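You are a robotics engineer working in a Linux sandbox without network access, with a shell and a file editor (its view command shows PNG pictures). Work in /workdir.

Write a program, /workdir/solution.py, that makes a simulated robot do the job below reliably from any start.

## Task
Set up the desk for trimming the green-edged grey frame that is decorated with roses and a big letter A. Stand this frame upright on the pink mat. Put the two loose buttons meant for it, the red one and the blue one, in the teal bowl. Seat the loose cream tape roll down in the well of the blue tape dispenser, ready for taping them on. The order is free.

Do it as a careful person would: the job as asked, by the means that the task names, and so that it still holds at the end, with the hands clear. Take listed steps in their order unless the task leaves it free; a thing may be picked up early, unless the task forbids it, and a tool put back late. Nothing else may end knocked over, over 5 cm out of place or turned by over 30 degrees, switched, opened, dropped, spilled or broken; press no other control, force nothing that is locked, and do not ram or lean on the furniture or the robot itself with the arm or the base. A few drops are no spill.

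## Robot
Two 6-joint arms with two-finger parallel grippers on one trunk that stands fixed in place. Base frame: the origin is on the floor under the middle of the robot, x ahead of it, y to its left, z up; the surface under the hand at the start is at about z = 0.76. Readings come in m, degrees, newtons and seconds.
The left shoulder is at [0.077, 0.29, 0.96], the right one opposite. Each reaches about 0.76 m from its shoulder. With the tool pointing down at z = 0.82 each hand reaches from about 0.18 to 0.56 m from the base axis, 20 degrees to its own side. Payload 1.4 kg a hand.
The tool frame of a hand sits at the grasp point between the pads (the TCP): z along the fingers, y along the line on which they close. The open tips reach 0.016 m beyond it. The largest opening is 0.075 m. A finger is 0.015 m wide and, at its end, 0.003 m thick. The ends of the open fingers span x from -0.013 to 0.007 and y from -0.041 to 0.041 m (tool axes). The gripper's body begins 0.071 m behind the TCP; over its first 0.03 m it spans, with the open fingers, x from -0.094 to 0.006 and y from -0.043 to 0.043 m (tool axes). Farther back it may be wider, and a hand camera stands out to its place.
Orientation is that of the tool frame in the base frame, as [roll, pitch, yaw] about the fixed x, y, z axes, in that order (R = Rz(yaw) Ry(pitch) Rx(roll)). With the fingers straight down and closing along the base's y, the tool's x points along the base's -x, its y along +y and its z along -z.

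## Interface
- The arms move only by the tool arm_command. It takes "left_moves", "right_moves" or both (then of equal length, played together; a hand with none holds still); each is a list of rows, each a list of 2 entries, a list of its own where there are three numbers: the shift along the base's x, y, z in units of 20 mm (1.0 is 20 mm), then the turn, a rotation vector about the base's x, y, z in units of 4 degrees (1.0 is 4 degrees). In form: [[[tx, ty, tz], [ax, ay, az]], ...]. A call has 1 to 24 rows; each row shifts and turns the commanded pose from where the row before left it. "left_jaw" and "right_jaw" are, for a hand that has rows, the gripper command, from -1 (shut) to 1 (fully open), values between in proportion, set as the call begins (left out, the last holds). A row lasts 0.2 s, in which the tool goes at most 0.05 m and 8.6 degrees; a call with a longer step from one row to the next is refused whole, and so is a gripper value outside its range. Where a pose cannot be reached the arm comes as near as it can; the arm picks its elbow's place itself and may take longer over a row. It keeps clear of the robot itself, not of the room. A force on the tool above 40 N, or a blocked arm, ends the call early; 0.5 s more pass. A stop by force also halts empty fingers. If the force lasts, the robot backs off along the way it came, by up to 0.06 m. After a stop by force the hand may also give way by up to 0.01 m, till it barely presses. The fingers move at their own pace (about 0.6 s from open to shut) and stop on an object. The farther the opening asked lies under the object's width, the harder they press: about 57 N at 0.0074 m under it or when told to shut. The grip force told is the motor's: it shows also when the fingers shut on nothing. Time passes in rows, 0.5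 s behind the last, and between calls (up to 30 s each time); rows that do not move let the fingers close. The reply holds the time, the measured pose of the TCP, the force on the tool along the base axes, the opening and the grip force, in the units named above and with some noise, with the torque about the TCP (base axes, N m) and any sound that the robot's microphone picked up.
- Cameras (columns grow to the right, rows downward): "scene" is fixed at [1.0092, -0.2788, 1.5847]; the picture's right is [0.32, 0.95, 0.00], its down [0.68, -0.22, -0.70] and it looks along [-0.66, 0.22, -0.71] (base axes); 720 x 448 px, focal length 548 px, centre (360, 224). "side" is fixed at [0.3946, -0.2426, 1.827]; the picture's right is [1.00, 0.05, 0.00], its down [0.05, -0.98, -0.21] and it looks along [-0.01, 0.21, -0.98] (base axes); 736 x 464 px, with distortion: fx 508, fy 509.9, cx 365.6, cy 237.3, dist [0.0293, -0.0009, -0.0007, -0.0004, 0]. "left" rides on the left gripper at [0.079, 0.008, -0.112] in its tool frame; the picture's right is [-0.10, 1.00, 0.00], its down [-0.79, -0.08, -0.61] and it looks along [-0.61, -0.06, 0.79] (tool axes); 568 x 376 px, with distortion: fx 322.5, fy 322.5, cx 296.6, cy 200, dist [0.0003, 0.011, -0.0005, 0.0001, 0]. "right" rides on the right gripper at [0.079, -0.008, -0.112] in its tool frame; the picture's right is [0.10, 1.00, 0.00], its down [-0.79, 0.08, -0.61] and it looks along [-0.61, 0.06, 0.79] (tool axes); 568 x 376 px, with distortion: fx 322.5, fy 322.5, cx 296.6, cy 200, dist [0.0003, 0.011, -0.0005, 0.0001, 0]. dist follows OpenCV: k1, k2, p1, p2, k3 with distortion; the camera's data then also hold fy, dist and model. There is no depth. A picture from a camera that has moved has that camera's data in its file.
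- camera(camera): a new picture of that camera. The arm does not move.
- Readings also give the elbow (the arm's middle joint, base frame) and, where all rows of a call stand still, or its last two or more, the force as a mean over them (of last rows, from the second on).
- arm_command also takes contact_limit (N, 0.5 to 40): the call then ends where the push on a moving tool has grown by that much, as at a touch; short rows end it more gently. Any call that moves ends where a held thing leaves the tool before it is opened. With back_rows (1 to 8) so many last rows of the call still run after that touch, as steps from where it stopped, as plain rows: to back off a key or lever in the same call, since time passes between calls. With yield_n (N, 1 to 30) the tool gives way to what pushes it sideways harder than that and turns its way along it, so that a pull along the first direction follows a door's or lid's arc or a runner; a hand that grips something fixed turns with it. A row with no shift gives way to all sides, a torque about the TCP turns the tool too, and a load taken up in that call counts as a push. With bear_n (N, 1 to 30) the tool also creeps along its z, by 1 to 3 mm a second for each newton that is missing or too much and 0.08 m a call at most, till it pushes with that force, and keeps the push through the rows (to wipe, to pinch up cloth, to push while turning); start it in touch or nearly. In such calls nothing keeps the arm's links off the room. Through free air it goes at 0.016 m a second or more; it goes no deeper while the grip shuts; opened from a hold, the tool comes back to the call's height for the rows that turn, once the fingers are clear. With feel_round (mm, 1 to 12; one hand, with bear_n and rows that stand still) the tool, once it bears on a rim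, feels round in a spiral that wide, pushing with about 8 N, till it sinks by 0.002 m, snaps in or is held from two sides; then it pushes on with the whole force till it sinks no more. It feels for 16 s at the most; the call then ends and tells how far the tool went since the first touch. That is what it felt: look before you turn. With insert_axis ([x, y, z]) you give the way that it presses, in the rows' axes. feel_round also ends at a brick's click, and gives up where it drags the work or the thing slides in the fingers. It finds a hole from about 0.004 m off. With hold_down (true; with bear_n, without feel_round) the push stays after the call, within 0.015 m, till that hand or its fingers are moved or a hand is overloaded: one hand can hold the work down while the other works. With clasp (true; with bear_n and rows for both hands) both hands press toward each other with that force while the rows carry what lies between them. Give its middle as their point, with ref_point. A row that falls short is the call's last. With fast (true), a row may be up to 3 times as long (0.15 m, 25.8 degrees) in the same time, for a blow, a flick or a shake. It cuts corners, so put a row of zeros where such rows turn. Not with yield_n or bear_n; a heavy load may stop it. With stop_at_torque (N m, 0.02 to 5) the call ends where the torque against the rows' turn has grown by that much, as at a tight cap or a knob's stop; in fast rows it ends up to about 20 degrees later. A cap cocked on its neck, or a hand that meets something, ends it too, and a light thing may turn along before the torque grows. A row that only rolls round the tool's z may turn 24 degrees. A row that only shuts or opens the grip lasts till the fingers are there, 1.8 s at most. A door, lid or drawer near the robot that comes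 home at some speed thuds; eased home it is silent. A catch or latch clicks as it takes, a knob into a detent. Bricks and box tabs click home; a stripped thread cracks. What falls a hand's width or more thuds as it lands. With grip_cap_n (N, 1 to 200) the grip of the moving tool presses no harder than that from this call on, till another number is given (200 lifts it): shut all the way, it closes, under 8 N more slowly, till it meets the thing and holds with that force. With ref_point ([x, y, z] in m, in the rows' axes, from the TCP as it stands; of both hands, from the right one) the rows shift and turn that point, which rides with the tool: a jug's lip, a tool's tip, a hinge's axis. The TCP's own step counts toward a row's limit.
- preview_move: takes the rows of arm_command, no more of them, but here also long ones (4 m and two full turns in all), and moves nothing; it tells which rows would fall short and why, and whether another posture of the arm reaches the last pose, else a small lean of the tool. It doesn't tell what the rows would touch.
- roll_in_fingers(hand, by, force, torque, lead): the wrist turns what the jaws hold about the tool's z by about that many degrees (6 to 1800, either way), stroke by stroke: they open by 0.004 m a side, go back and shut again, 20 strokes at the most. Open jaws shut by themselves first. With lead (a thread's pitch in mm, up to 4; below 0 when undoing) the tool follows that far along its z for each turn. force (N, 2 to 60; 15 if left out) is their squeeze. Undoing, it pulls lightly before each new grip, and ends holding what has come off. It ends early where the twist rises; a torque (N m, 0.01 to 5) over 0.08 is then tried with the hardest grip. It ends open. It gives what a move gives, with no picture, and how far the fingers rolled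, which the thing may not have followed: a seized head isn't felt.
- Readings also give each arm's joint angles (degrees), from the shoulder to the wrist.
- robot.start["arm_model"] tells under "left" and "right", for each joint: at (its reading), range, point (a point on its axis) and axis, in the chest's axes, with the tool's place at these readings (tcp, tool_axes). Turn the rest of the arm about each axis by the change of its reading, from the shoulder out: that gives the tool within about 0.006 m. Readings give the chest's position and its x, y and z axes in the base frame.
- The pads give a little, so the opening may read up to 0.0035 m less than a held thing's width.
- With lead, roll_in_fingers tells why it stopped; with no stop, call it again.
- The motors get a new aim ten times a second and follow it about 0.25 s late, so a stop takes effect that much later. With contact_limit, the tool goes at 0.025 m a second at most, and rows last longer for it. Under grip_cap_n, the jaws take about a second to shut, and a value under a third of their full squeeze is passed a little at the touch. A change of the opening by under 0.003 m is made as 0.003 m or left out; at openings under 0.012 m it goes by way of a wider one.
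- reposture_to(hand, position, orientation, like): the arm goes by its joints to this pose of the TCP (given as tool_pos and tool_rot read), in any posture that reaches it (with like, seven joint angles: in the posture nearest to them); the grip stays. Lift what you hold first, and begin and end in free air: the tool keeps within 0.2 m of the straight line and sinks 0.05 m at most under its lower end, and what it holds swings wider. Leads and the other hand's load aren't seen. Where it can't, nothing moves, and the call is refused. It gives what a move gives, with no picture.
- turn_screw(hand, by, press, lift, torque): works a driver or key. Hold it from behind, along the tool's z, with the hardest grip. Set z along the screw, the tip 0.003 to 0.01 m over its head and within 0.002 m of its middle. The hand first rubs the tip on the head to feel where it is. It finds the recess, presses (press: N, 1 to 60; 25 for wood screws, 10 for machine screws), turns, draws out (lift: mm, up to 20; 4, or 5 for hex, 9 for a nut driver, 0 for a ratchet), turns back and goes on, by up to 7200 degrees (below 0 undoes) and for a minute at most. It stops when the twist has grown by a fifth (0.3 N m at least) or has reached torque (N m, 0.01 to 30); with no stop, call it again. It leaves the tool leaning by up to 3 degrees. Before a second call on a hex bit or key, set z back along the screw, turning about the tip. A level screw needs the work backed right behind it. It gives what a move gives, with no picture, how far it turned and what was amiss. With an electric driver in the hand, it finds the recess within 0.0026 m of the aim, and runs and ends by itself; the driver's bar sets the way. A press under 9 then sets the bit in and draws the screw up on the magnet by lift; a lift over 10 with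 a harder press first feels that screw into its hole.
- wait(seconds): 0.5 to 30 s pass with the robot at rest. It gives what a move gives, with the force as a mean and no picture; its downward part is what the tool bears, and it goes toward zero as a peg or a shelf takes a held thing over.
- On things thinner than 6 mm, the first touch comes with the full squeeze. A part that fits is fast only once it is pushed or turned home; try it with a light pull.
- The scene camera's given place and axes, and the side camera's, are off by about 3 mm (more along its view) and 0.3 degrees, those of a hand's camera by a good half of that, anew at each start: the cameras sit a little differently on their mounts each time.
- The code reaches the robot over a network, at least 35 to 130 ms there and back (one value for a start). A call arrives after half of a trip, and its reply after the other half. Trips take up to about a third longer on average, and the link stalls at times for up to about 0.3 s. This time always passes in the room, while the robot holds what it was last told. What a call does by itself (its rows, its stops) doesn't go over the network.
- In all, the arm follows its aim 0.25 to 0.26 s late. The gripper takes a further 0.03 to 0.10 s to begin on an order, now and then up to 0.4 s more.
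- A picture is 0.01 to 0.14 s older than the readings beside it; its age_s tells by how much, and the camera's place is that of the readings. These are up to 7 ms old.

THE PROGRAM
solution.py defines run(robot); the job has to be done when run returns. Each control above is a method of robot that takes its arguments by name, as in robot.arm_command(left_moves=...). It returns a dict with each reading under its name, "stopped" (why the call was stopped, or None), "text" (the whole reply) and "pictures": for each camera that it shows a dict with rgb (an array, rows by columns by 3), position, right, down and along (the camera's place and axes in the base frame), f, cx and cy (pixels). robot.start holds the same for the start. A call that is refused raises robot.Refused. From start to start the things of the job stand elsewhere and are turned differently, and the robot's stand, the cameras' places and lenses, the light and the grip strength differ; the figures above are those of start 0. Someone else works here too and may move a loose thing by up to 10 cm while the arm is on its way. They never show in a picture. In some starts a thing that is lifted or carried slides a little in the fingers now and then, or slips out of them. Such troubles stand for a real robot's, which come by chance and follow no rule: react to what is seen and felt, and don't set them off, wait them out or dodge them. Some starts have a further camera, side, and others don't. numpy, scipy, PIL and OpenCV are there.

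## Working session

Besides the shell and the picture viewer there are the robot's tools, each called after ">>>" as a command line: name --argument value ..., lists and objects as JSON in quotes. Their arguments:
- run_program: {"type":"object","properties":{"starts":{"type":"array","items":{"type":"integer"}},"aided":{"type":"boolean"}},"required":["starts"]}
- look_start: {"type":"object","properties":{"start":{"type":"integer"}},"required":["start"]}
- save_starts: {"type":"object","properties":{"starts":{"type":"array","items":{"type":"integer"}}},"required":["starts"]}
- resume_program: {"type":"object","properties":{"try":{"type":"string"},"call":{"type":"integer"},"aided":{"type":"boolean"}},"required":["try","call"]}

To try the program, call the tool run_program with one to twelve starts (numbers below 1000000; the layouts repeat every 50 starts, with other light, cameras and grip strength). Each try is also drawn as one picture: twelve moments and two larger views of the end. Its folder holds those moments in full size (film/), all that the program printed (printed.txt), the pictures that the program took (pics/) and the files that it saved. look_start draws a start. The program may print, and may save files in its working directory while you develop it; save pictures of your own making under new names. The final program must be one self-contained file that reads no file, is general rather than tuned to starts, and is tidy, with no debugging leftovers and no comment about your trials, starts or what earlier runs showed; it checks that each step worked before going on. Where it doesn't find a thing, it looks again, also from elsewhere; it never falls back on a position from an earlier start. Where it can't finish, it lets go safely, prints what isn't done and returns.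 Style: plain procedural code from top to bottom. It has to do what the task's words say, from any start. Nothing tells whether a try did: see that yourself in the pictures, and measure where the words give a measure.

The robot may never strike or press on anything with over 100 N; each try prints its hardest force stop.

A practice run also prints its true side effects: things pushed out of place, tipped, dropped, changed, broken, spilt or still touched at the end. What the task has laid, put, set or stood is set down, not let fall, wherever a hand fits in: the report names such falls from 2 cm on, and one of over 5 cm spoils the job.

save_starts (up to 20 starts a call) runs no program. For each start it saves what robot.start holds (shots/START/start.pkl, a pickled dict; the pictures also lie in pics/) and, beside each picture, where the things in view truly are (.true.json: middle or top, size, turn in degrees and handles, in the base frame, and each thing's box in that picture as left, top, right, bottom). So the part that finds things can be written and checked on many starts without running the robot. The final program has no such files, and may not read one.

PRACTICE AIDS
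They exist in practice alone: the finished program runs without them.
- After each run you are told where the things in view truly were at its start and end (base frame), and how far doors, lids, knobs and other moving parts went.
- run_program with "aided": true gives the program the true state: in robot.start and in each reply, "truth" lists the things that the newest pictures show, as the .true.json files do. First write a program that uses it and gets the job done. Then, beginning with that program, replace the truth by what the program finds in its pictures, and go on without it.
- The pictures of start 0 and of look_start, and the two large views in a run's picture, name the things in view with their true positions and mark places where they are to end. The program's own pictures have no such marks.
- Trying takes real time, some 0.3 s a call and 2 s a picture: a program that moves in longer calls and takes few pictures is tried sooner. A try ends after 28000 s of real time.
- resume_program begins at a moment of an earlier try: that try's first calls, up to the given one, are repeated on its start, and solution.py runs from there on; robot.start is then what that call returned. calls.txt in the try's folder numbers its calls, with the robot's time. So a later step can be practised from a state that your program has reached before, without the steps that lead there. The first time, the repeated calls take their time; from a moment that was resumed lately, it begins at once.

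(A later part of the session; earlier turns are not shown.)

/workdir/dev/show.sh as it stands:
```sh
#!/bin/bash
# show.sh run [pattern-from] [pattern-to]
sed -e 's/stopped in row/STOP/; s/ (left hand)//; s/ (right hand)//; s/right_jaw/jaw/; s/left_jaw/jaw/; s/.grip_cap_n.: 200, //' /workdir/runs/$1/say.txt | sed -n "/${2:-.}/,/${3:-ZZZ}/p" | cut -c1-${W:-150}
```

>>> run_program --starts '[32,33,34,35,36,39,88,73,61,67,58,80]' --aided true

```text
start 32: the program ran to its end; ended at 287 s after 173 calls; force stops 0; side effects: none; picture: runs/022_start32/film.png
truly, at the start (base frame, m): decorated letter frame middle [0.391, 0.237, 0.829], turned 98.0 degrees; pink craft mat middle [0.708, -0.05, 0.761], turned -103.0 degrees; button middle [0.353, 0.054, 0.762], turned -132.0 degrees; bead bowl middle [0.473, -0.326, 0.783], turned 177.0 degrees; button middle [0.394, -0.216, 0.762], turned 55.0 degrees; tape roll middle [0.458, -0.008, 0.785], turned -16.0 degrees; tape dispenser well top [0.507, -0.11, 0.77], turned -90.0 degrees; tape strip middle [0.465, -0.11, 0.816], turned -90.0 degrees; frame strut middle [0.345, 0.227, 0.8], turned to 59.5 degrees (shut 0.0, open 60.0); tape dispenser middle [0.5, -0.11, 0.788], turned -90.0 degrees; rubber stamp middle [0.6, 0.39, 0.774], turned -90.0 degrees; chipboard scrap middle [0.59, -0.251, 0.761], turned -65.0 degrees; left desk drawer middle [0.482, 0.5, 0.653], slid to 0.0 (shut 0.0, open 0.32); middle desk drawer middle [0.481, -0.05, 0.653], slid to 0.0 (shut 0.0, open 0.32); wooden plaque middle [0.615, 0.51, 0.766], turned -87.0 degrees; rubber stamp middle [0.655, 0.39, 0.774], turned -85.0 degrees
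truly, at the end (base frame, m): decorated letter frame middle [0.703, 0.0, 0.83], turned 71.0 degrees; pink craft mat middle [0.708, -0.05, 0.761], turned -103.0 degrees; button middle [0.472, -0.331, 0.769], turned -57.0 degrees; bead bowl middle [0.473, -0.326, 0.783], turned 177.0 degrees; button middle [0.465, -0.326, 0.772], turned 124.0 degrees; tape roll middle [0.508, -0.11, 0.795], turned -90.0 degrees; tape dispenser well top [0.507, -0.11, 0.77], turned -90.0 degrees
truly, parts that move: frame strut turns from 0 (shut) to 60 (open) degrees: 59.5 at the start, 59.5 to 59.9 on the way, 59.9 at the end; left desk drawer slides from 0 (shut) to 320 (open) mm: 0 at the start, 0 to 0 on the way, 0 at the end; middle desk drawer slides from 0 (shut) to 320 (open) mm: 0 at the start, 0 to 0 on the way, 0 at the end; hole press lever turns from 0 (shut) to 30 (open) degrees: -0 at the start, -0 to -0 on the way, -0 at the end; hole press pin slides from 0 (shut) to 22 (open) mm: -0 at the start, -0 to -0 on the way, -0 at the end
Done.

start 33: the program ran to its end; ended at 302 s after 179 calls; force stops 0; side effects: none; picture: runs/022_start33/film.png
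truly, at the start (base frame, m): decorated letter frame middle [0.422, 0.255, 0.829], turned -137.0 degrees; pink craft mat middle [0.708, 0.05, 0.761], turned -103.0 degrees; button middle [0.371, 0.028, 0.762], turned 5.0 degrees; bead bowl middle [0.433, -0.27, 0.783], turned 142.0 degrees; button middle [0.376, -0.091, 0.762], turned 121.0 degrees; tape roll middle [0.543, 0.063, 0.785], turned 158.0 degrees; tape dispenser well top [0.507, -0.01, 0.77], turned -90.0 degrees; tape strip middle [0.465, -0.01, 0.816], turned -90.0 degrees; frame strut middle [0.457, 0.223, 0.8], turned to 59.5 degrees (shut 0.0, open 60.0); tape dispenser middle [0.5, -0.01, 0.788], turned -90.0 degrees; chipboard scrap middle [0.59, -0.151, 0.761], turned -65.0 degrees; middle desk drawer middle [0.481, 0.05, 0.653], slid to 0.0 (shut 0.0, open 0.32); chipboard scrap middle [0.582, -0.28, 0.761], turned -20.0 degrees
truly, at the end (base frame, m): decorated letter frame middle [0.689, 0.093, 0.831], turned 152.0 degrees; pink craft mat middle [0.708, 0.05, 0.761], turned -103.0 degrees; bead bowl middle [0.433, -0.27, 0.783], turned 142.0 degrees; button middle [0.434, -0.272, 0.772], turned -179.0 degrees; tape roll middle [0.508, -0.012, 0.795], turned 89.0 degrees
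truly, parts that move: frame strut turns from 0 (shut) to 60 (open) degrees: 59.5 at the start, 59.2 to 59.9 on the way, 59.2 at the end; middle desk drawer slides from 0 (shut) to 320 (open) mm: 0 at the start, 0 to 0 on the way, 0 at the end; hole press lever turns from 0 (shut) to 30 (open) degrees: -0 at the start, -0 to -0 on the way, -0 at the end; hole press pin slides from 0 (shut) to 22 (open) mm: -0 at the start, -0 to -0 on the way, -0 at the end
Done.

start 34: the program ran to its end; ended at 315 s after 201 calls; force stops 0; side effects: none; picture: runs/022_start34/film.png
truly, at the start (base frame, m): decorated letter frame middle [0.336, 0.239, 0.829], turned 18.0 degrees; pink craft mat middle [0.658, 0.0, 0.761], turned -103.0 degrees; button middle [0.334, -0.02, 0.762], turned -178.0 degrees; bead bowl middle [0.358, -0.29, 0.783], turned 33.0 degrees; button middle [0.261, -0.033, 0.762], turned -79.0 degrees; tape roll middle [0.482, 0.046, 0.785], turned 3.0 degrees; tape dispenser well top [0.457, -0.06, 0.77], turned -90.0 degrees; hole press lever middle [0.566, -0.41, 0.895], turned to -0.0 degrees (shut 0.0, open 30.0); tape strip middle [0.415, -0.06, 0.816], turned -90.0 degrees; tape dispenser middle [0.45, -0.06, 0.788], turned -90.0 degrees; chipboard scrap middle [0.532, -0.329, 0.761], turned -20.0 degrees; chipboard scrap middle [0.54, -0.201, 0.761], turned -65.0 degrees; hole press pin middle [0.615, -0.41, 0.83], slid to -0.0 (shut 0.0, open 0.022); self-adhesive rose middle [0.62, -0.28, 0.766], turned -16.0 degrees; hole press middle [0.603, -0.41, 0.81], turned -90.0 degrees; ink pad middle [0.59, 0.33, 0.768], turned -90.0 degrees
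truly, at the end (base frame, m): decorated letter frame middle [0.631, 0.018, 0.831], turned 11.0 degrees; pink craft mat middle [0.658, 0.0, 0.761], turned -103.0 degrees; button middle [0.358, -0.293, 0.769], turned 138.0 degrees; bead bowl middle [0.358, -0.29, 0.783], turned 33.0 degrees; button middle [0.358, -0.288, 0.772], turned 11.0 degrees; tape roll middle [0.457, -0.061, 0.795], turned -88.0 degrees; tape dispenser well top [0.457, -0.06, 0.77], turned -90.0 degrees; hole press lever middle [0.566, -0.41, 0.895], turned to -0.0 degrees (shut 0.0, open 30.0); embosser crank middle [0.543, -0.69, 0.872], turned to 0.0 degrees (shut 0.0, open 720.0)
truly, parts that move: hole press lever turns from 0 (shut) to 30 (open) degrees: -0 at the start, -0 to -0 on the way, -0 at the end; hole press pin slides from 0 (shut) to 22 (open) mm: -0 at the start, -0 to -0 on the way, -0 at the end; middle desk drawer slides from 0 (shut) to 320 (open) mm: 0 at the start, 0 to 0 on the way, 0 at the end; frame strut turns from 0 (shut) to 60 (open) degrees: 59.5 at the start, 59.5 to 59.9 on the way, 59.8 at the end; left desk drawer slides from 0 (shut) to 320 (open) mm: 0 at the start, 0 to 0 on the way, 0 at the end; embosser crank turns from 0 (shut) to 720 (open) degrees: 0 at the start, 0 to 0 on the way, 0 at the end
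Done.

start 35: the program ran to its end; ended at 292 s after 182 calls; force stops 0; side effects: none; picture: runs/022_start35/film.png
truly, at the start (base frame, m): decorated letter frame middle [0.357, 0.224, 0.829], turned 87.0 degrees; pink craft mat middle [0.658, -0.05, 0.761], turned -103.0 degrees; button middle [0.395, -0.004, 0.762], turned 155.0 degrees; bead bowl middle [0.404, -0.337, 0.783], turned 129.0 degrees; button middle [0.319, -0.184, 0.762], turned 3.0 degrees; tape roll middle [0.347, 0.06, 0.785], turned -130.0 degrees; tape dispenser well top [0.457, -0.11, 0.77], turned -90.0 degrees; tape strip middle [0.415, -0.11, 0.816], turned -90.0 degrees; frame strut middle [0.309, 0.222, 0.8], turned to 59.5 degrees (shut 0.0, open 60.0); tape dispenser middle [0.45, -0.11, 0.788], turned -90.0 degrees; chipboard scrap middle [0.54, -0.251, 0.761], turned -65.0 degrees; hole press lever middle [0.566, -0.46, 0.895], turned to -0.0 degrees (shut 0.0, open 30.0); chipboard scrap middle [0.532, -0.38, 0.761], turned -20.0 degrees; middle desk drawer middle [0.431, -0.05, 0.653], slid to 0.0 (shut 0.0, open 0.32); self-adhesive rose middle [0.62, -0.33, 0.766], turned -16.0 degrees; waxed backing card middle [0.63, -0.308, 0.76], turned -98.0 degrees
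truly, at the end (base frame, m): decorated letter frame middle [0.643, 0.002, 0.831], turned 7.0 degrees; pink craft mat middle [0.658, -0.05, 0.761], turned -103.0 degrees; bead bowl middle [0.404, -0.337, 0.783], turned 129.0 degrees; button middle [0.405, -0.341, 0.772], turned 3.0 degrees; tape roll middle [0.458, -0.11, 0.795], turned -90.0 degrees; tape dispenser well top [0.457, -0.11, 0.77], turned -90.0 degrees; hole press lever middle [0.566, -0.46, 0.895], turned to -0.0 degrees (shut 0.0, open 30.0)
truly, parts that move: frame strut turns from 0 (shut) to 60 (open) degrees: 59.5 at the start, 59.3 to 59.6 on the way, 59.3 at the end; hole press lever turns from 0 (shut) to 30 (open) degrees: -0 at the start, -0 to -0 on the way, -0 at the end; middle desk drawer slides from 0 (shut) to 320 (open) mm: 0 at the start, 0 to 0 on the way, 0 at the end; hole press pin slides from 0 (shut) to 22 (open) mm: -0 at the start, -0 to -0 on the way, -0 at the end; left desk drawer slides from 0 (shut) to 320 (open) mm: 0 at the start, 0 to 0 on the way, 0 at the end; trinket box lid turns from 0 (shut) to 105 (open) degrees: -0 at the start, -0 to -0 on the way, -0 at the end
Done.

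start 36: the program ran to its end; ended at 449 s after 246 calls; force stops 0; side effects: none; picture: runs/022_start36/film.png
truly, at the start (base frame, m): decorated letter frame middle [0.275, 0.333, 0.828], turned 2.0 degrees; pink craft mat middle [0.608, 0.05, 0.761], turned -103.0 degrees; button middle [0.413, 0.135, 0.762], turned -99.0 degrees; bead bowl middle [0.362, -0.168, 0.783], turned -141.0 degrees; button middle [0.202, -0.105, 0.762], turned 58.0 degrees; tape roll middle [0.336, 0.161, 0.785], turned -161.0 degrees; tape dispenser well top [0.407, -0.01, 0.77], turned -90.0 degrees; hole press lever middle [0.516, -0.36, 0.895], turned to -0.0 degrees (shut 0.0, open 30.0); chipboard scrap middle [0.482, -0.279, 0.761], turned -20.0 degrees; tape strip middle [0.365, -0.01, 0.816], turned -90.0 degrees; hole press pin middle [0.565, -0.36, 0.83], slid to -0.0 (shut 0.0, open 0.022); ink pad middle [0.54, 0.38, 0.768], turned -90.0 degrees; chipboard scrap middle [0.49, -0.151, 0.761], turned -65.0 degrees; tape dispenser middle [0.4, -0.01, 0.788], turned -90.0 degrees; hole press middle [0.553, -0.36, 0.81], turned -90.0 degrees; self-adhesive rose middle [0.57, -0.23, 0.766], turned -16.0 degrees
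truly, at the end (base frame, m): decorated letter frame middle [0.614, 0.102, 0.83], turned 72.0 degrees; pink craft mat middle [0.608, 0.05, 0.761], turned -103.0 degrees; bead bowl middle [0.362, -0.168, 0.783], turned -141.0 degrees; button middle [0.364, -0.167, 0.772], turned -80.0 degrees; tape roll middle [0.408, -0.01, 0.795], turned -90.0 degrees; tape dispenser well top [0.407, -0.01, 0.77], turned -90.0 degrees; embosser crank middle [0.493, -0.64, 0.872], turned to 0.0 degrees (shut 0.0, open 720.0); hole press lever middle [0.516, -0.36, 0.895], turned to -0.0 degrees (shut 0.0, open 30.0)
truly, parts that move: hole press lever turns from 0 (shut) to 30 (open) degrees: -0 at the start, -0 to -0 on the way, -0 at the end; hole press pin slides from 0 (shut) to 22 (open) mm: -0 at the start, -0 to -0 on the way, -0 at the end; middle desk drawer slides from 0 (shut) to 320 (open) mm: 0 at the start, 0 to 0 on the way, 0 at the end; embosser crank turns from 0 (shut) to 720 (open) degrees: 0 at the start, 0 to 0 on the way, 0 at the end; left desk drawer slides from 0 (shut) to 320 (open) mm: 0 at the start, 0 to 0 on the way, 0 at the end; frame strut turns from 0 (shut) to 60 (open) degrees: 59.9 at the start, 59.3 to 59.9 on the way, 59.9 at the end; trinket box lid turns from 0 (shut) to 105 (open) degrees: -0 at the start, -0 to -0 on the way, -0 at the end
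Done.

start 39: the program ran to its end; ended at 309 s after 187 calls; force stops 0; side effects: none; picture: runs/022_start39/film.png
truly, at the start (base frame, m): decorated letter frame middle [0.42, 0.227, 0.829], turned -42.0 degrees; pink craft mat middle [0.708, 0.0, 0.761], turned -103.0 degrees; button middle [0.341, -0.034, 0.762], turned -65.0 degrees; bead bowl middle [0.485, -0.323, 0.783], turned -14.0 degrees; button middle [0.345, -0.09, 0.762], turned -45.0 degrees; tape roll middle [0.427, 0.069, 0.785], turned -98.0 degrees; tape dispenser well top [0.507, -0.06, 0.77], turned -90.0 degrees; tape strip middle [0.465, -0.06, 0.816], turned -90.0 degrees; tape dispenser middle [0.5, -0.06, 0.788], turned -90.0 degrees; frame strut middle [0.449, 0.265, 0.8], turned to 59.5 degrees (shut 0.0, open 60.0); chipboard scrap middle [0.59, -0.201, 0.761], turned -65.0 degrees; rubber stamp middle [0.6, 0.44, 0.774], turned -90.0 degrees; chipboard scrap middle [0.582, -0.33, 0.761], turned -20.0 degrees; left desk drawer middle [0.482, 0.55, 0.653], slid to 0.0 (shut 0.0, open 0.32); middle desk drawer middle [0.481, 0.0, 0.653], slid to 0.0 (shut 0.0, open 0.32); hole press lever middle [0.616, -0.41, 0.895], turned to -0.0 degrees (shut 0.0, open 30.0)
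truly, at the end (base frame, m): decorated letter frame middle [0.684, 0.024, 0.83], turned 8.0 degrees; pink craft mat middle [0.708, 0.0, 0.761], turned -103.0 degrees; bead bowl middle [0.485, -0.323, 0.783], turned -14.0 degrees; button middle [0.485, -0.325, 0.772], turned -33.0 degrees; tape roll middle [0.508, -0.06, 0.795], turned -90.0 degrees; tape dispenser well top [0.507, -0.06, 0.77], turned -90.0 degrees
truly, parts that move: frame strut turns from 0 (shut) to 60 (open) degrees: 59.5 at the start, 59.5 to 59.9 on the way, 59.8 at the end; left desk drawer slides from 0 (shut) to 320 (open) mm: 0 at the start, 0 to 0 on the way, 0 at the end; middle desk drawer slides from 0 (shut) to 320 (open) mm: 0 at the start, 0 to 0 on the way, 0 at the end; hole press lever turns from 0 (shut) to 30 (open) degrees: -0 at the start, -0 to -0 on the way, -0 at the end; hole press pin slides from 0 (shut) to 22 (open) mm: -0 at the start, -0 to -0 on the way, -0 at the end
Done.

start 88: the program ran to its end; ended at 402 s after 225 calls; force stops 0; side effects: none; picture: runs/022_start88/film.png
truly, at the start (base frame, m): decorated letter frame middle [0.35, 0.142, 0.829], turned -88.0 degrees; pink craft mat middle [0.607, 0.183, 0.761], turned -58.0 degrees; button middle [0.244, 0.064, 0.762], turned -58.0 degrees; bead bowl middle [0.564, -0.231, 0.783], turned 150.0 degrees; button middle [0.445, -0.144, 0.762], turned -179.0 degrees; tape roll middle [0.46, 0.05, 0.785], turned -35.0 degrees; tape dispenser well top [0.507, -0.002, 0.77], turned -45.0 degrees; frame strut middle [0.398, 0.148, 0.8], turned to 59.5 degrees (shut 0.0, open 60.0); tape strip middle [0.477, -0.032, 0.816], turned -45.0 degrees; ink pad middle [0.325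, 0.368, 0.768], turned -45.0 degrees; tape dispenser middle [0.502, -0.007, 0.788], turned -45.0 degrees; rubber stamp middle [0.219, 0.417, 0.774], turned -45.0 degrees; rubber stamp middle [0.258, 0.456, 0.774], turned -40.0 degrees; middle desk drawer middle [0.447, 0.022, 0.653], slid to 0.0 (shut 0.0, open 0.32); chipboard card middle [0.417, 0.467, 0.761], turned -49.0 degrees; sequin pot lid middle [0.666, 0.173, 0.778], turned -45.0 degrees
truly, at the end (base frame, m): decorated letter frame middle [0.597, 0.142, 0.831], turned -158.0 degrees; pink craft mat middle [0.607, 0.183, 0.761], turned -58.0 degrees; bead bowl middle [0.564, -0.231, 0.783], turned 150.0 degrees; button middle [0.565, -0.232, 0.772], turned -72.0 degrees; tape roll middle [0.508, -0.002, 0.795], turned -46.0 degrees; tape dispenser well top [0.507, -0.002, 0.77], turned -45.0 degrees; paint dauber middle [0.23, 0.598, 0.801], turned -45.0 degrees; bead jar lid middle [0.339, 0.707, 0.849], turned -45.0 degrees; rubber stamp middle [0.258, 0.456, 0.774], turned -40.0 degrees; rubber stamp middle [0.219, 0.417, 0.774], turned -45.0 degrees; wooden plaque middle [0.145, 0.513, 0.766], turned -42.0 degrees; paint palette middle [0.311, 0.552, 0.765], turned -45.0 degrees; bead jar middle [0.339, 0.707, 0.806], turned -45.0 degrees; ink pad middle [0.325, 0.368, 0.768], turned -45.0 degrees; sanding block middle [0.042, 0.608, 0.775], turned 45.0 degrees; chipboard card middle [0.417, 0.467, 0.761], turned -49.0 degrees
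truly, parts that move: frame strut turns from 0 (shut) to 60 (open) degrees: 59.5 at the start, 59.4 to 59.9 on the way, 59.4 at the end; middle desk drawer slides from 0 (shut) to 320 (open) mm: 0 at the start, 0 to 0 on the way, 0 at the end; trinket box lid turns from 0 (shut) to 105 (open) degrees: -0 at the start, -0 to -0 on the way, -0 at the end; hole press lever turns from 0 (shut) to 30 (open) degrees: -0 at the start, -0 to -0 on the way, -0 at the end; hole press pin slides from 0 (shut) to 22 (open) mm: -0 at the start, -0 to -0 on the way, -0 at the end
Done.

start 73: the program ran to its end; ended at 379 s after 252 calls; force stops 0; side effects: none; picture: runs/022_start73/film.png
truly, at the start (base frame, m): decorated letter frame middle [0.319, 0.122, 0.829], turned 94.0 degrees; pink craft mat middle [0.748, 0.183, 0.761], turned -58.0 degrees; button middle [0.558, -0.109, 0.762], turned -16.0 degrees; bead bowl middle [0.709, -0.237, 0.783], turned 64.0 degrees; button middle [0.508, -0.09, 0.762], turned 109.0 degrees; tape roll middle [0.513, 0.071, 0.785], turned 84.0 degrees; tape dispenser well top [0.649, -0.002, 0.77], turned -45.0 degrees; frame strut middle [0.272, 0.114, 0.8], turned to 59.5 degrees (shut 0.0, open 60.0); ink pad middle [0.466, 0.368, 0.768], turned -45.0 degrees; rubber stamp middle [0.36, 0.417, 0.774], turned -45.0 degrees; tape strip middle [0.619, -0.032, 0.816], turned -45.0 degrees; rubber stamp middle [0.399, 0.456, 0.774], turned -40.0 degrees; tape dispenser middle [0.643, -0.007, 0.788], turned -45.0 degrees; wooden plaque middle [0.286, 0.513, 0.766], turned -42.0 degrees
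truly, at the end (base frame, m): decorated letter frame middle [0.7, 0.22, 0.831], turned 120.0 degrees; pink craft mat middle [0.748, 0.183, 0.761], turned -58.0 degrees; button middle [0.711, -0.244, 0.772], turned -153.0 degrees; bead bowl middle [0.705, -0.241, 0.783], turned 58.0 degrees; tape roll middle [0.649, 0.0, 0.795], turned 135.0 degrees; tape dispenser well top [0.649, -0.001, 0.77], turned -45.0 degrees; wooden plaque middle [0.286, 0.513, 0.766], turned -42.0 degrees; sanding block middle [0.184, 0.608, 0.775], turned 45.0 degrees; paint dauber middle [0.371, 0.598, 0.801], turned -45.0 degrees; rubber stamp middle [0.36, 0.417, 0.774], turned -45.0 degrees; rubber stamp middle [0.399, 0.456, 0.774], turned -40.0 degrees; sponge middle [0.113, 0.693, 0.776]; bead jar lid middle [0.481, 0.707, 0.849], turned -45.0 degrees; paint palette middle [0.452, 0.552, 0.765], turned -45.0 degrees
truly, parts that move: frame strut turns from 0 (shut) to 60 (open) degrees: 59.5 at the start, 59 to 59.9 on the way, 59 at the end; left desk drawer slides from 0 (shut) to 320 (open) mm: 0 at the start, 0 to 0 on the way, 0 at the end; middle desk drawer slides from 0 (shut) to 320 (open) mm: 0 at the start, 0 to 0 on the way, 0 at the end; trinket box lid turns from 0 (shut) to 105 (open) degrees: -0 at the start, -0 to -0 on the way, -0 at the end; hole press lever turns from 0 (shut) to 30 (open) degrees: -0 at the start, -0 to -0 on the way, -0 at the end; hole press pin slides from 0 (shut) to 22 (open) mm: -0 at the start, -0 to -0 on the way, -0 at the end
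Done.

start 61: the program ran to its end; ended at 385 s after 254 calls; force stops 0; side effects: none; picture: runs/022_start61/film.png
truly, at the start (base frame, m): decorated letter frame middle [0.308, 0.086, 0.829], turned 43.0 degrees; pink craft mat middle [0.678, 0.183, 0.761], turned -58.0 degrees; button middle [0.46, -0.013, 0.762], turned 32.0 degrees; bead bowl middle [0.675, -0.24, 0.783], turned 35.0 degrees; button middle [0.528, -0.092, 0.762], turned 157.0 degrees; tape roll middle [0.491, 0.13, 0.785], turned 46.0 degrees; tape dispenser well top [0.578, -0.002, 0.77], turned -45.0 degrees; frame strut middle [0.272, 0.118, 0.8], turned to 59.5 degrees (shut 0.0, open 60.0); ink pad middle [0.396, 0.368, 0.768], turned -45.0 degrees; tape strip middle [0.548, -0.032, 0.816], turned -45.0 degrees; rubber stamp middle [0.29, 0.417, 0.774], turned -45.0 degrees; rubber stamp middle [0.329, 0.456, 0.774], turned -40.0 degrees; tape dispenser middle [0.573, -0.007, 0.788], turned -45.0 degrees; middle desk drawer middle [0.517, 0.022, 0.653], slid to 0.0 (shut 0.0, open 0.32); wooden plaque middle [0.215, 0.513, 0.766], turned -42.0 degrees
truly, at the end (base frame, m): decorated letter frame middle [0.633, 0.227, 0.831], turned 123.0 degrees; pink craft mat middle [0.678, 0.183, 0.761], turned -58.0 degrees; button middle [0.68, -0.242, 0.769], turned 25.0 degrees; bead bowl middle [0.675, -0.24, 0.783], turned 35.0 degrees; button middle [0.674, -0.241, 0.772], turned 101.0 degrees; tape roll middle [0.578, -0.001, 0.795], turned 136.0 degrees; tape dispenser well top [0.578, -0.002, 0.77], turned -45.0 degrees; paint dauber middle [0.3, 0.598, 0.801], turned -45.0 degrees; wooden plaque middle [0.215, 0.513, 0.766], turned -42.0 degrees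; rubber stamp middle [0.29, 0.417, 0.774], turned -45.0 degrees; rubber stamp middle [0.329, 0.456, 0.774], turned -40.0 degrees; bead jar lid middle [0.41, 0.707, 0.849], turned -45.0 degrees; sanding block middle [0.113, 0.608, 0.775], turned 45.0 degrees; paint palette middle [0.382, 0.552, 0.765], turned -45.0 degrees; ink pad middle [0.396, 0.368, 0.768], turned -45.0 degrees; bead jar middle [0.41, 0.707, 0.806], turned -45.0 degrees
truly, parts that move: frame strut turns from 0 (shut) to 60 (open) degrees: 59.5 at the start, 59.5 to 59.9 on the way, 59.7 at the end; middle desk drawer slides from 0 (shut) to 320 (open) mm: 0 at the start, 0 to 0 on the way, 0 at the end; left desk drawer slides from 0 (shut) to 320 (open) mm: 0 at the start, 0 to 0 on the way, 0 at the end; trinket box lid turns from 0 (shut) to 105 (open) degrees: -0 at the start, -0 to -0 on the way, -0 at the end; hole press lever turns from 0 (shut) to 30 (open) degrees: -0 at the start, -0 to -0 on the way, -0 at the end; hole press pin slides from 0 (shut) to 22 (open) mm: -0 at the start, -0 to -0 on the way, -0 at the end
Done.

start 67: the program ran to its end; ended at 295 s after 191 calls; force stops 0; side effects: none; picture: runs/022_start67/film.png
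truly, at the start (base frame, m): decorated letter frame middle [0.285, 0.114, 0.829], turned -28.0 degrees; pink craft mat middle [0.678, 0.112, 0.761], turned -58.0 degrees; button middle [0.458, -0.213, 0.762], turned 134.0 degrees; bead bowl middle [0.635, -0.295, 0.783], turned -176.0 degrees; button middle [0.582, -0.169, 0.762], turned -171.0 degrees; tape roll middle [0.361, -0.014, 0.785], turned 5.0 degrees; tape dispenser well top [0.578, -0.072, 0.77], turned -45.0 degrees; frame strut middle [0.303, 0.158, 0.8], turned to 59.5 degrees (shut 0.0, open 60.0); tape strip middle [0.548, -0.102, 0.816], turned -45.0 degrees; ink pad middle [0.396, 0.297, 0.768], turned -45.0 degrees; rubber stamp middle [0.29, 0.347, 0.774], turned -45.0 degrees; tape dispenser middle [0.573, -0.078, 0.788], turned -45.0 degrees; rubber stamp middle [0.329, 0.386, 0.774], turned -40.0 degrees; wooden plaque middle [0.215, 0.442, 0.766], turned -42.0 degrees; middle desk drawer middle [0.517, -0.048, 0.653], slid to 0.0 (shut 0.0, open 0.32); chipboard card middle [0.488, 0.396, 0.761], turned -49.0 degrees
truly, at the end (base frame, m): decorated letter frame middle [0.644, 0.105, 0.831], turned 50.0 degrees; pink craft mat middle [0.678, 0.112, 0.761], turned -58.0 degrees; bead bowl middle [0.635, -0.295, 0.783], turned -176.0 degrees; button middle [0.639, -0.298, 0.772], turned -159.0 degrees; tape roll middle [0.578, -0.071, 0.795], turned -45.0 degrees; tape dispenser well top [0.578, -0.072, 0.77], turned -45.0 degrees; paint dauber middle [0.3, 0.527, 0.801], turned -45.0 degrees; bead jar lid middle [0.41, 0.637, 0.849], turned -45.0 degrees; wooden plaque middle [0.215, 0.442, 0.766], turned -42.0 degrees; sanding block middle [0.113, 0.537, 0.775], turned 45.0 degrees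; rubber stamp middle [0.329, 0.386, 0.774], turned -40.0 degrees; rubber stamp middle [0.29, 0.347, 0.774], turned -45.0 degrees; paint palette middle [0.382, 0.481, 0.765], turned -45.0 degrees; bead jar middle [0.41, 0.637, 0.806], turned -45.0 degrees; brush water glass middle [0.325, 0.721, 0.81], turned -45.0 degrees; mixing cup middle [0.169, 0.735, 0.798], turned -45.0 degrees
truly, parts that move: frame strut turns from 0 (shut) to 60 (open) degrees: 59.5 at the start, 59.4 to 59.6 on the way, 59.6 at the end; middle desk drawer slides from 0 (shut) to 320 (open) mm: 0 at the start, 0 to 0 on the way, 0 at the end; hole press lever turns from 0 (shut) to 30 (open) degrees: -0 at the start, -0 to -0 on the way, -0 at the end; hole press pin slides from 0 (shut) to 22 (open) mm: -0 at the start, -0 to -0 on the way, -0 at the end; trinket box lid turns from 0 (shut) to 105 (open) degrees: -0 at the start, -0 to -0 on the way, -0 at the end
Done.

start 58: the program ran to its end; ended at 294 s after 175 calls; force stops 0; side effects: none; picture: runs/022_start58/film.png
truly, at the start (base frame, m): decorated letter frame middle [0.413, 0.147, 0.829], turned -30.0 degrees; pink craft mat middle [0.678, 0.183, 0.761], turned -58.0 degrees; button middle [0.308, 0.076, 0.762], turned 158.0 degrees; bead bowl middle [0.611, -0.216, 0.783], turned -157.0 degrees; button middle [0.484, -0.195, 0.762], turned 77.0 degrees; tape roll middle [0.407, -0.022, 0.785], turned -68.0 degrees; tape dispenser well top [0.578, -0.002, 0.77], turned -45.0 degrees; frame strut middle [0.433, 0.19, 0.8], turned to 59.5 degrees (shut 0.0, open 60.0); tape strip middle [0.548, -0.032, 0.816], turned -45.0 degrees; ink pad middle [0.396, 0.368, 0.768], turned -45.0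 degrees; tape dispenser middle [0.573, -0.007, 0.788], turned -45.0 degrees; rubber stamp middle [0.29, 0.417, 0.774], turned -45.0 degrees; rubber stamp middle [0.329, 0.456, 0.774], turned -40.0 degrees; middle desk drawer middle [0.517, 0.022, 0.653], slid to 0.0 (shut 0.0, open 0.32)
truly, at the end (base frame, m): decorated letter frame middle [0.68, 0.107, 0.831], turned 50.0 degrees; pink craft mat middle [0.678, 0.183, 0.761], turned -58.0 degrees; button middle [0.617, -0.218, 0.769], turned 81.0 degrees; bead bowl middle [0.611, -0.216, 0.783], turned -157.0 degrees; button middle [0.61, -0.218, 0.772], turned 62.0 degrees; tape roll middle [0.579, -0.003, 0.795], turned -45.0 degrees; tape dispenser well top [0.578, -0.002, 0.77], turned -45.0 degrees; paint dauber middle [0.301, 0.598, 0.801], turned -45.0 degrees; wooden plaque middle [0.216, 0.513, 0.766], turned -42.0 degrees; rubber stamp middle [0.29, 0.417, 0.774], turned -45.0 degrees; rubber stamp middle [0.329, 0.456, 0.774], turned -40.0 degrees; sanding block middle [0.113, 0.608, 0.775], turned 45.0 degrees; bead jar lid middle [0.41, 0.707, 0.849], turned -45.0 degrees; paint palette middle [0.382, 0.552, 0.765], turned -45.0 degrees; ink pad middle [0.396, 0.368, 0.768], turned -45.0 degrees; bead jar middle [0.41, 0.707, 0.806], turned -45.0 degrees
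truly, parts that move: frame strut turns from 0 (shut) to 60 (open) degrees: 59.5 at the start, 59.4 to 59.9 on the way, 59.7 at the end; middle desk drawer slides from 0 (shut) to 320 (open) mm: 0 at the start, 0 to 0 on the way, 0 at the end; hole press lever turns from 0 (shut) to 30 (open) degrees: -0 at the start, -0 to -0 on the way, -0 at the end; trinket box lid turns from 0 (shut) to 105 (open) degrees: -0 at the start, -0 to -0 on the way, -0 at the end
Done.

start 80: the program ran to its end; ended at 292 s after 183 calls; force stops 0; side effects: none; picture: runs/022_start80/film.png
truly, at the start (base frame, m): decorated letter frame middle [0.516, 0.165, 0.829], turned -88.0 degrees; pink craft mat middle [0.708, 0.0, 0.761], turned -103.0 degrees; button middle [0.464, 0.023, 0.762], turned -89.0 degrees; bead bowl middle [0.395, -0.219, 0.783], turned -71.0 degrees; button middle [0.304, -0.146, 0.762], turned 147.0 degrees; tape roll middle [0.395, -0.038, 0.785], turned -80.0 degrees; tape dispenser well top [0.507, -0.06, 0.77], turned -90.0 degrees; tape strip middle [0.465, -0.06, 0.816], turned -90.0 degrees; tape dispenser middle [0.5, -0.06, 0.788], turned -90.0 degrees; chipboard scrap middle [0.59, -0.201, 0.761], turned -65.0 degrees; rubber stamp middle [0.6, 0.44, 0.774], turned -90.0 degrees; chipboard scrap middle [0.582, -0.33, 0.761], turned -20.0 degrees; hole press lever middle [0.616, -0.41, 0.895], turned to -0.0 degrees (shut 0.0, open 30.0); middle desk drawer middle [0.481, 0.0, 0.653], slid to 0.0 (shut 0.0, open 0.32); left desk drawer middle [0.482, 0.55, 0.653], slid to 0.0 (shut 0.0, open 0.32); wooden plaque middle [0.615, 0.56, 0.766], turned -87.0 degrees
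truly, at the end (base frame, m): decorated letter frame middle [0.678, 0.019, 0.83], turned 143.0 degrees; pink craft mat middle [0.708, 0.0, 0.761], turned -103.0 degrees; bead bowl middle [0.395, -0.219, 0.783], turned -71.0 degrees; button middle [0.394, -0.218, 0.772], turned 29.0 degrees; tape roll middle [0.508, -0.059, 0.795], turned -90.0 degrees; tape dispenser well top [0.507, -0.06, 0.77], turned -90.0 degrees
truly, parts that move: hole press lever turns from 0 (shut) to 30 (open) degrees: -0 at the start, -0 to -0 on the way, -0 at the end; middle desk drawer slides from 0 (shut) to 320 (open) mm: 0 at the start, 0 to 0 on the way, 0 at the end; left desk drawer slides from 0 (shut) to 320 (open) mm: 0 at the start, 0 to 0 on the way, 0 at the end; frame strut turns from 0 (shut) to 60 (open) degrees: 59.5 at the start, 59.5 to 59.9 on the way, 59.9 at the end; hole press pin slides from 0 (shut) to 22 (open) mm: -0 at the start, -0 to -0 on the way, -0 at the end; pencil box lid turns from 0 (shut) to 100 (open) degrees: -0 at the start, -0 to -0 on the way, -0 at the end
Done.
```

```bash
cd /workdir/dev; ls; wc -l src/*.py; cat brief.sh; ./brief.sh 022
```

```text
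__pycache__
base0.py
base1.py
brief.sh
build.py
common.py
e1.py
e2.py
e_fix1.py
e_fix2.py
e_fix3.py
edit.py
ev.py
evr.sh
evs.py
evv.py
exp1.py
exp2.py
fallback1.py
final.py
hooks.py
kin.py
lib.py
mkviews.py
pics.py
reg.py
regall.py
sh.py
show.sh
snap.py
src
src_v1
src_v2
src_v3
t1.py
t10.py
t10h.py
t11.py
t2.py
t20.py
t21.py
t22.py
t23.py
t24.py
t25.py
t3.py
t30.py
t31.py
t32.py
t33.py
t4.py
t40.py
t41.py
t42.py
t43.py
t44.py
t45.py
t46.py
t47.py
t48.py
t5.py
t50.py
t51.py
t52.py
t53.py
t54.py
t55.py
t6.py
t7.py
t8.py
t9.py
wrapper.py
  286 src/p1.py
  233 src/p2.py
  263 src/p3.py
   63 src/p4.py
   25 src/p4a.py
  237 src/p5.py
  473 src/p6.py
 1580 total
#!/bin/bash
# brief.sh RUNPREFIX : unusual events only
for d in /workdir/runs/$1_*; do r=$(basename $d); echo "== $r $(./show.sh $r | grep '^PLAN' | awk '{printf "%s%s%s ", substr($2,1,2), ($3=="button"?substr($4,1,1):substr($3,1,1)), ($0~/STOPOVER/?">":"")}') $(./show.sh $r | grep -E '^down.*true' | sed -E 's/.*true (\[[^]]*\]).*/\1/' | tr -d '\n')"; W=200 ./show.sh $r | grep -E 'blocked|setback|FAILED|True|UNPL|STOP |left the|thud|fell' | cut -c1-130; done
== 022_start32 ror frr rer blr  [ 0. -1. 51.]
== 022_start33 ror frr rer blr blr  [ 0.  0. 51.]
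refit blue button [ 331.1 -148.4  762. ] yaw 0 err [-4.9 -6.4  0. ] [0.13 2.08] True
setback
== 022_start34 ror frl frl rer blr  [ 0.  3. 57.]
refit frame [401.1 196.  829. ] yaw 15 err [2.1 1.  1. ] 0.3 [0.18 1.77] True
setback
== 022_start35 ror frr rer blr  [ 0.  0. 51.]
== 022_start36 rol frl rel blr blr bll blr  [-3.  0. 59.]
setback
setback
refit blue button [246.6 -87.3 762. ] yaw 0 err [-4.4  3.7  0. ] [0.15 1.78] True
setback
== 022_start39 ror frl rer blr frl  [ 0.  0. 52.]
refit frame [466.9 167.3 829. ] yaw -45 err [ 8.9 -6.7  1. ] 0.8 [0.55 1.4 ] True
setback
== 022_start58 ror rer blr frl  [-0.6 -0.7 55. ]
== 022_start61 frl frl rer blr rol> ror  [ 1.5 -1.4 58. ][-0.6  0.7 48. ]
  pic#29 l UNPLACED q=0.08 a=88 chi=-1 [0. 0. 0. 0. 0. 0.]
refit frame [374.3  61.3 829. ] yaw 41 err [-3.7  4.3  1. ] -1.4 [0.28 1.61] True
setback
blocked [ 3.  -1.  57.3] true [ 1.5 -1.4 58. ] strip [[0.816, 0.816]]
== 022_start67 ror rer blr frl  [ 0.8 -0.7 58. ]
== 022_start73 frl ror blr rer> rer  [ 6.4 -3.5 62. ][ 5.7 -0.  60. ]
blocked [ 0.2 -0.8 62.3] true [ 6.4 -3.5 62. ] strip [[0.816, 0.816]]
== 022_start80 ror rer blr frr  [ 0.  1. 57.]
== 022_start88 rer blr frr frr rol> ror  [ 1.5 -1.4 58. ]
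refit frame [273.1 156.4 829. ] yaw -87 err [ 5.1 -0.6  1. ] 0.9 [0.13 1.44] True
setback
setback
```

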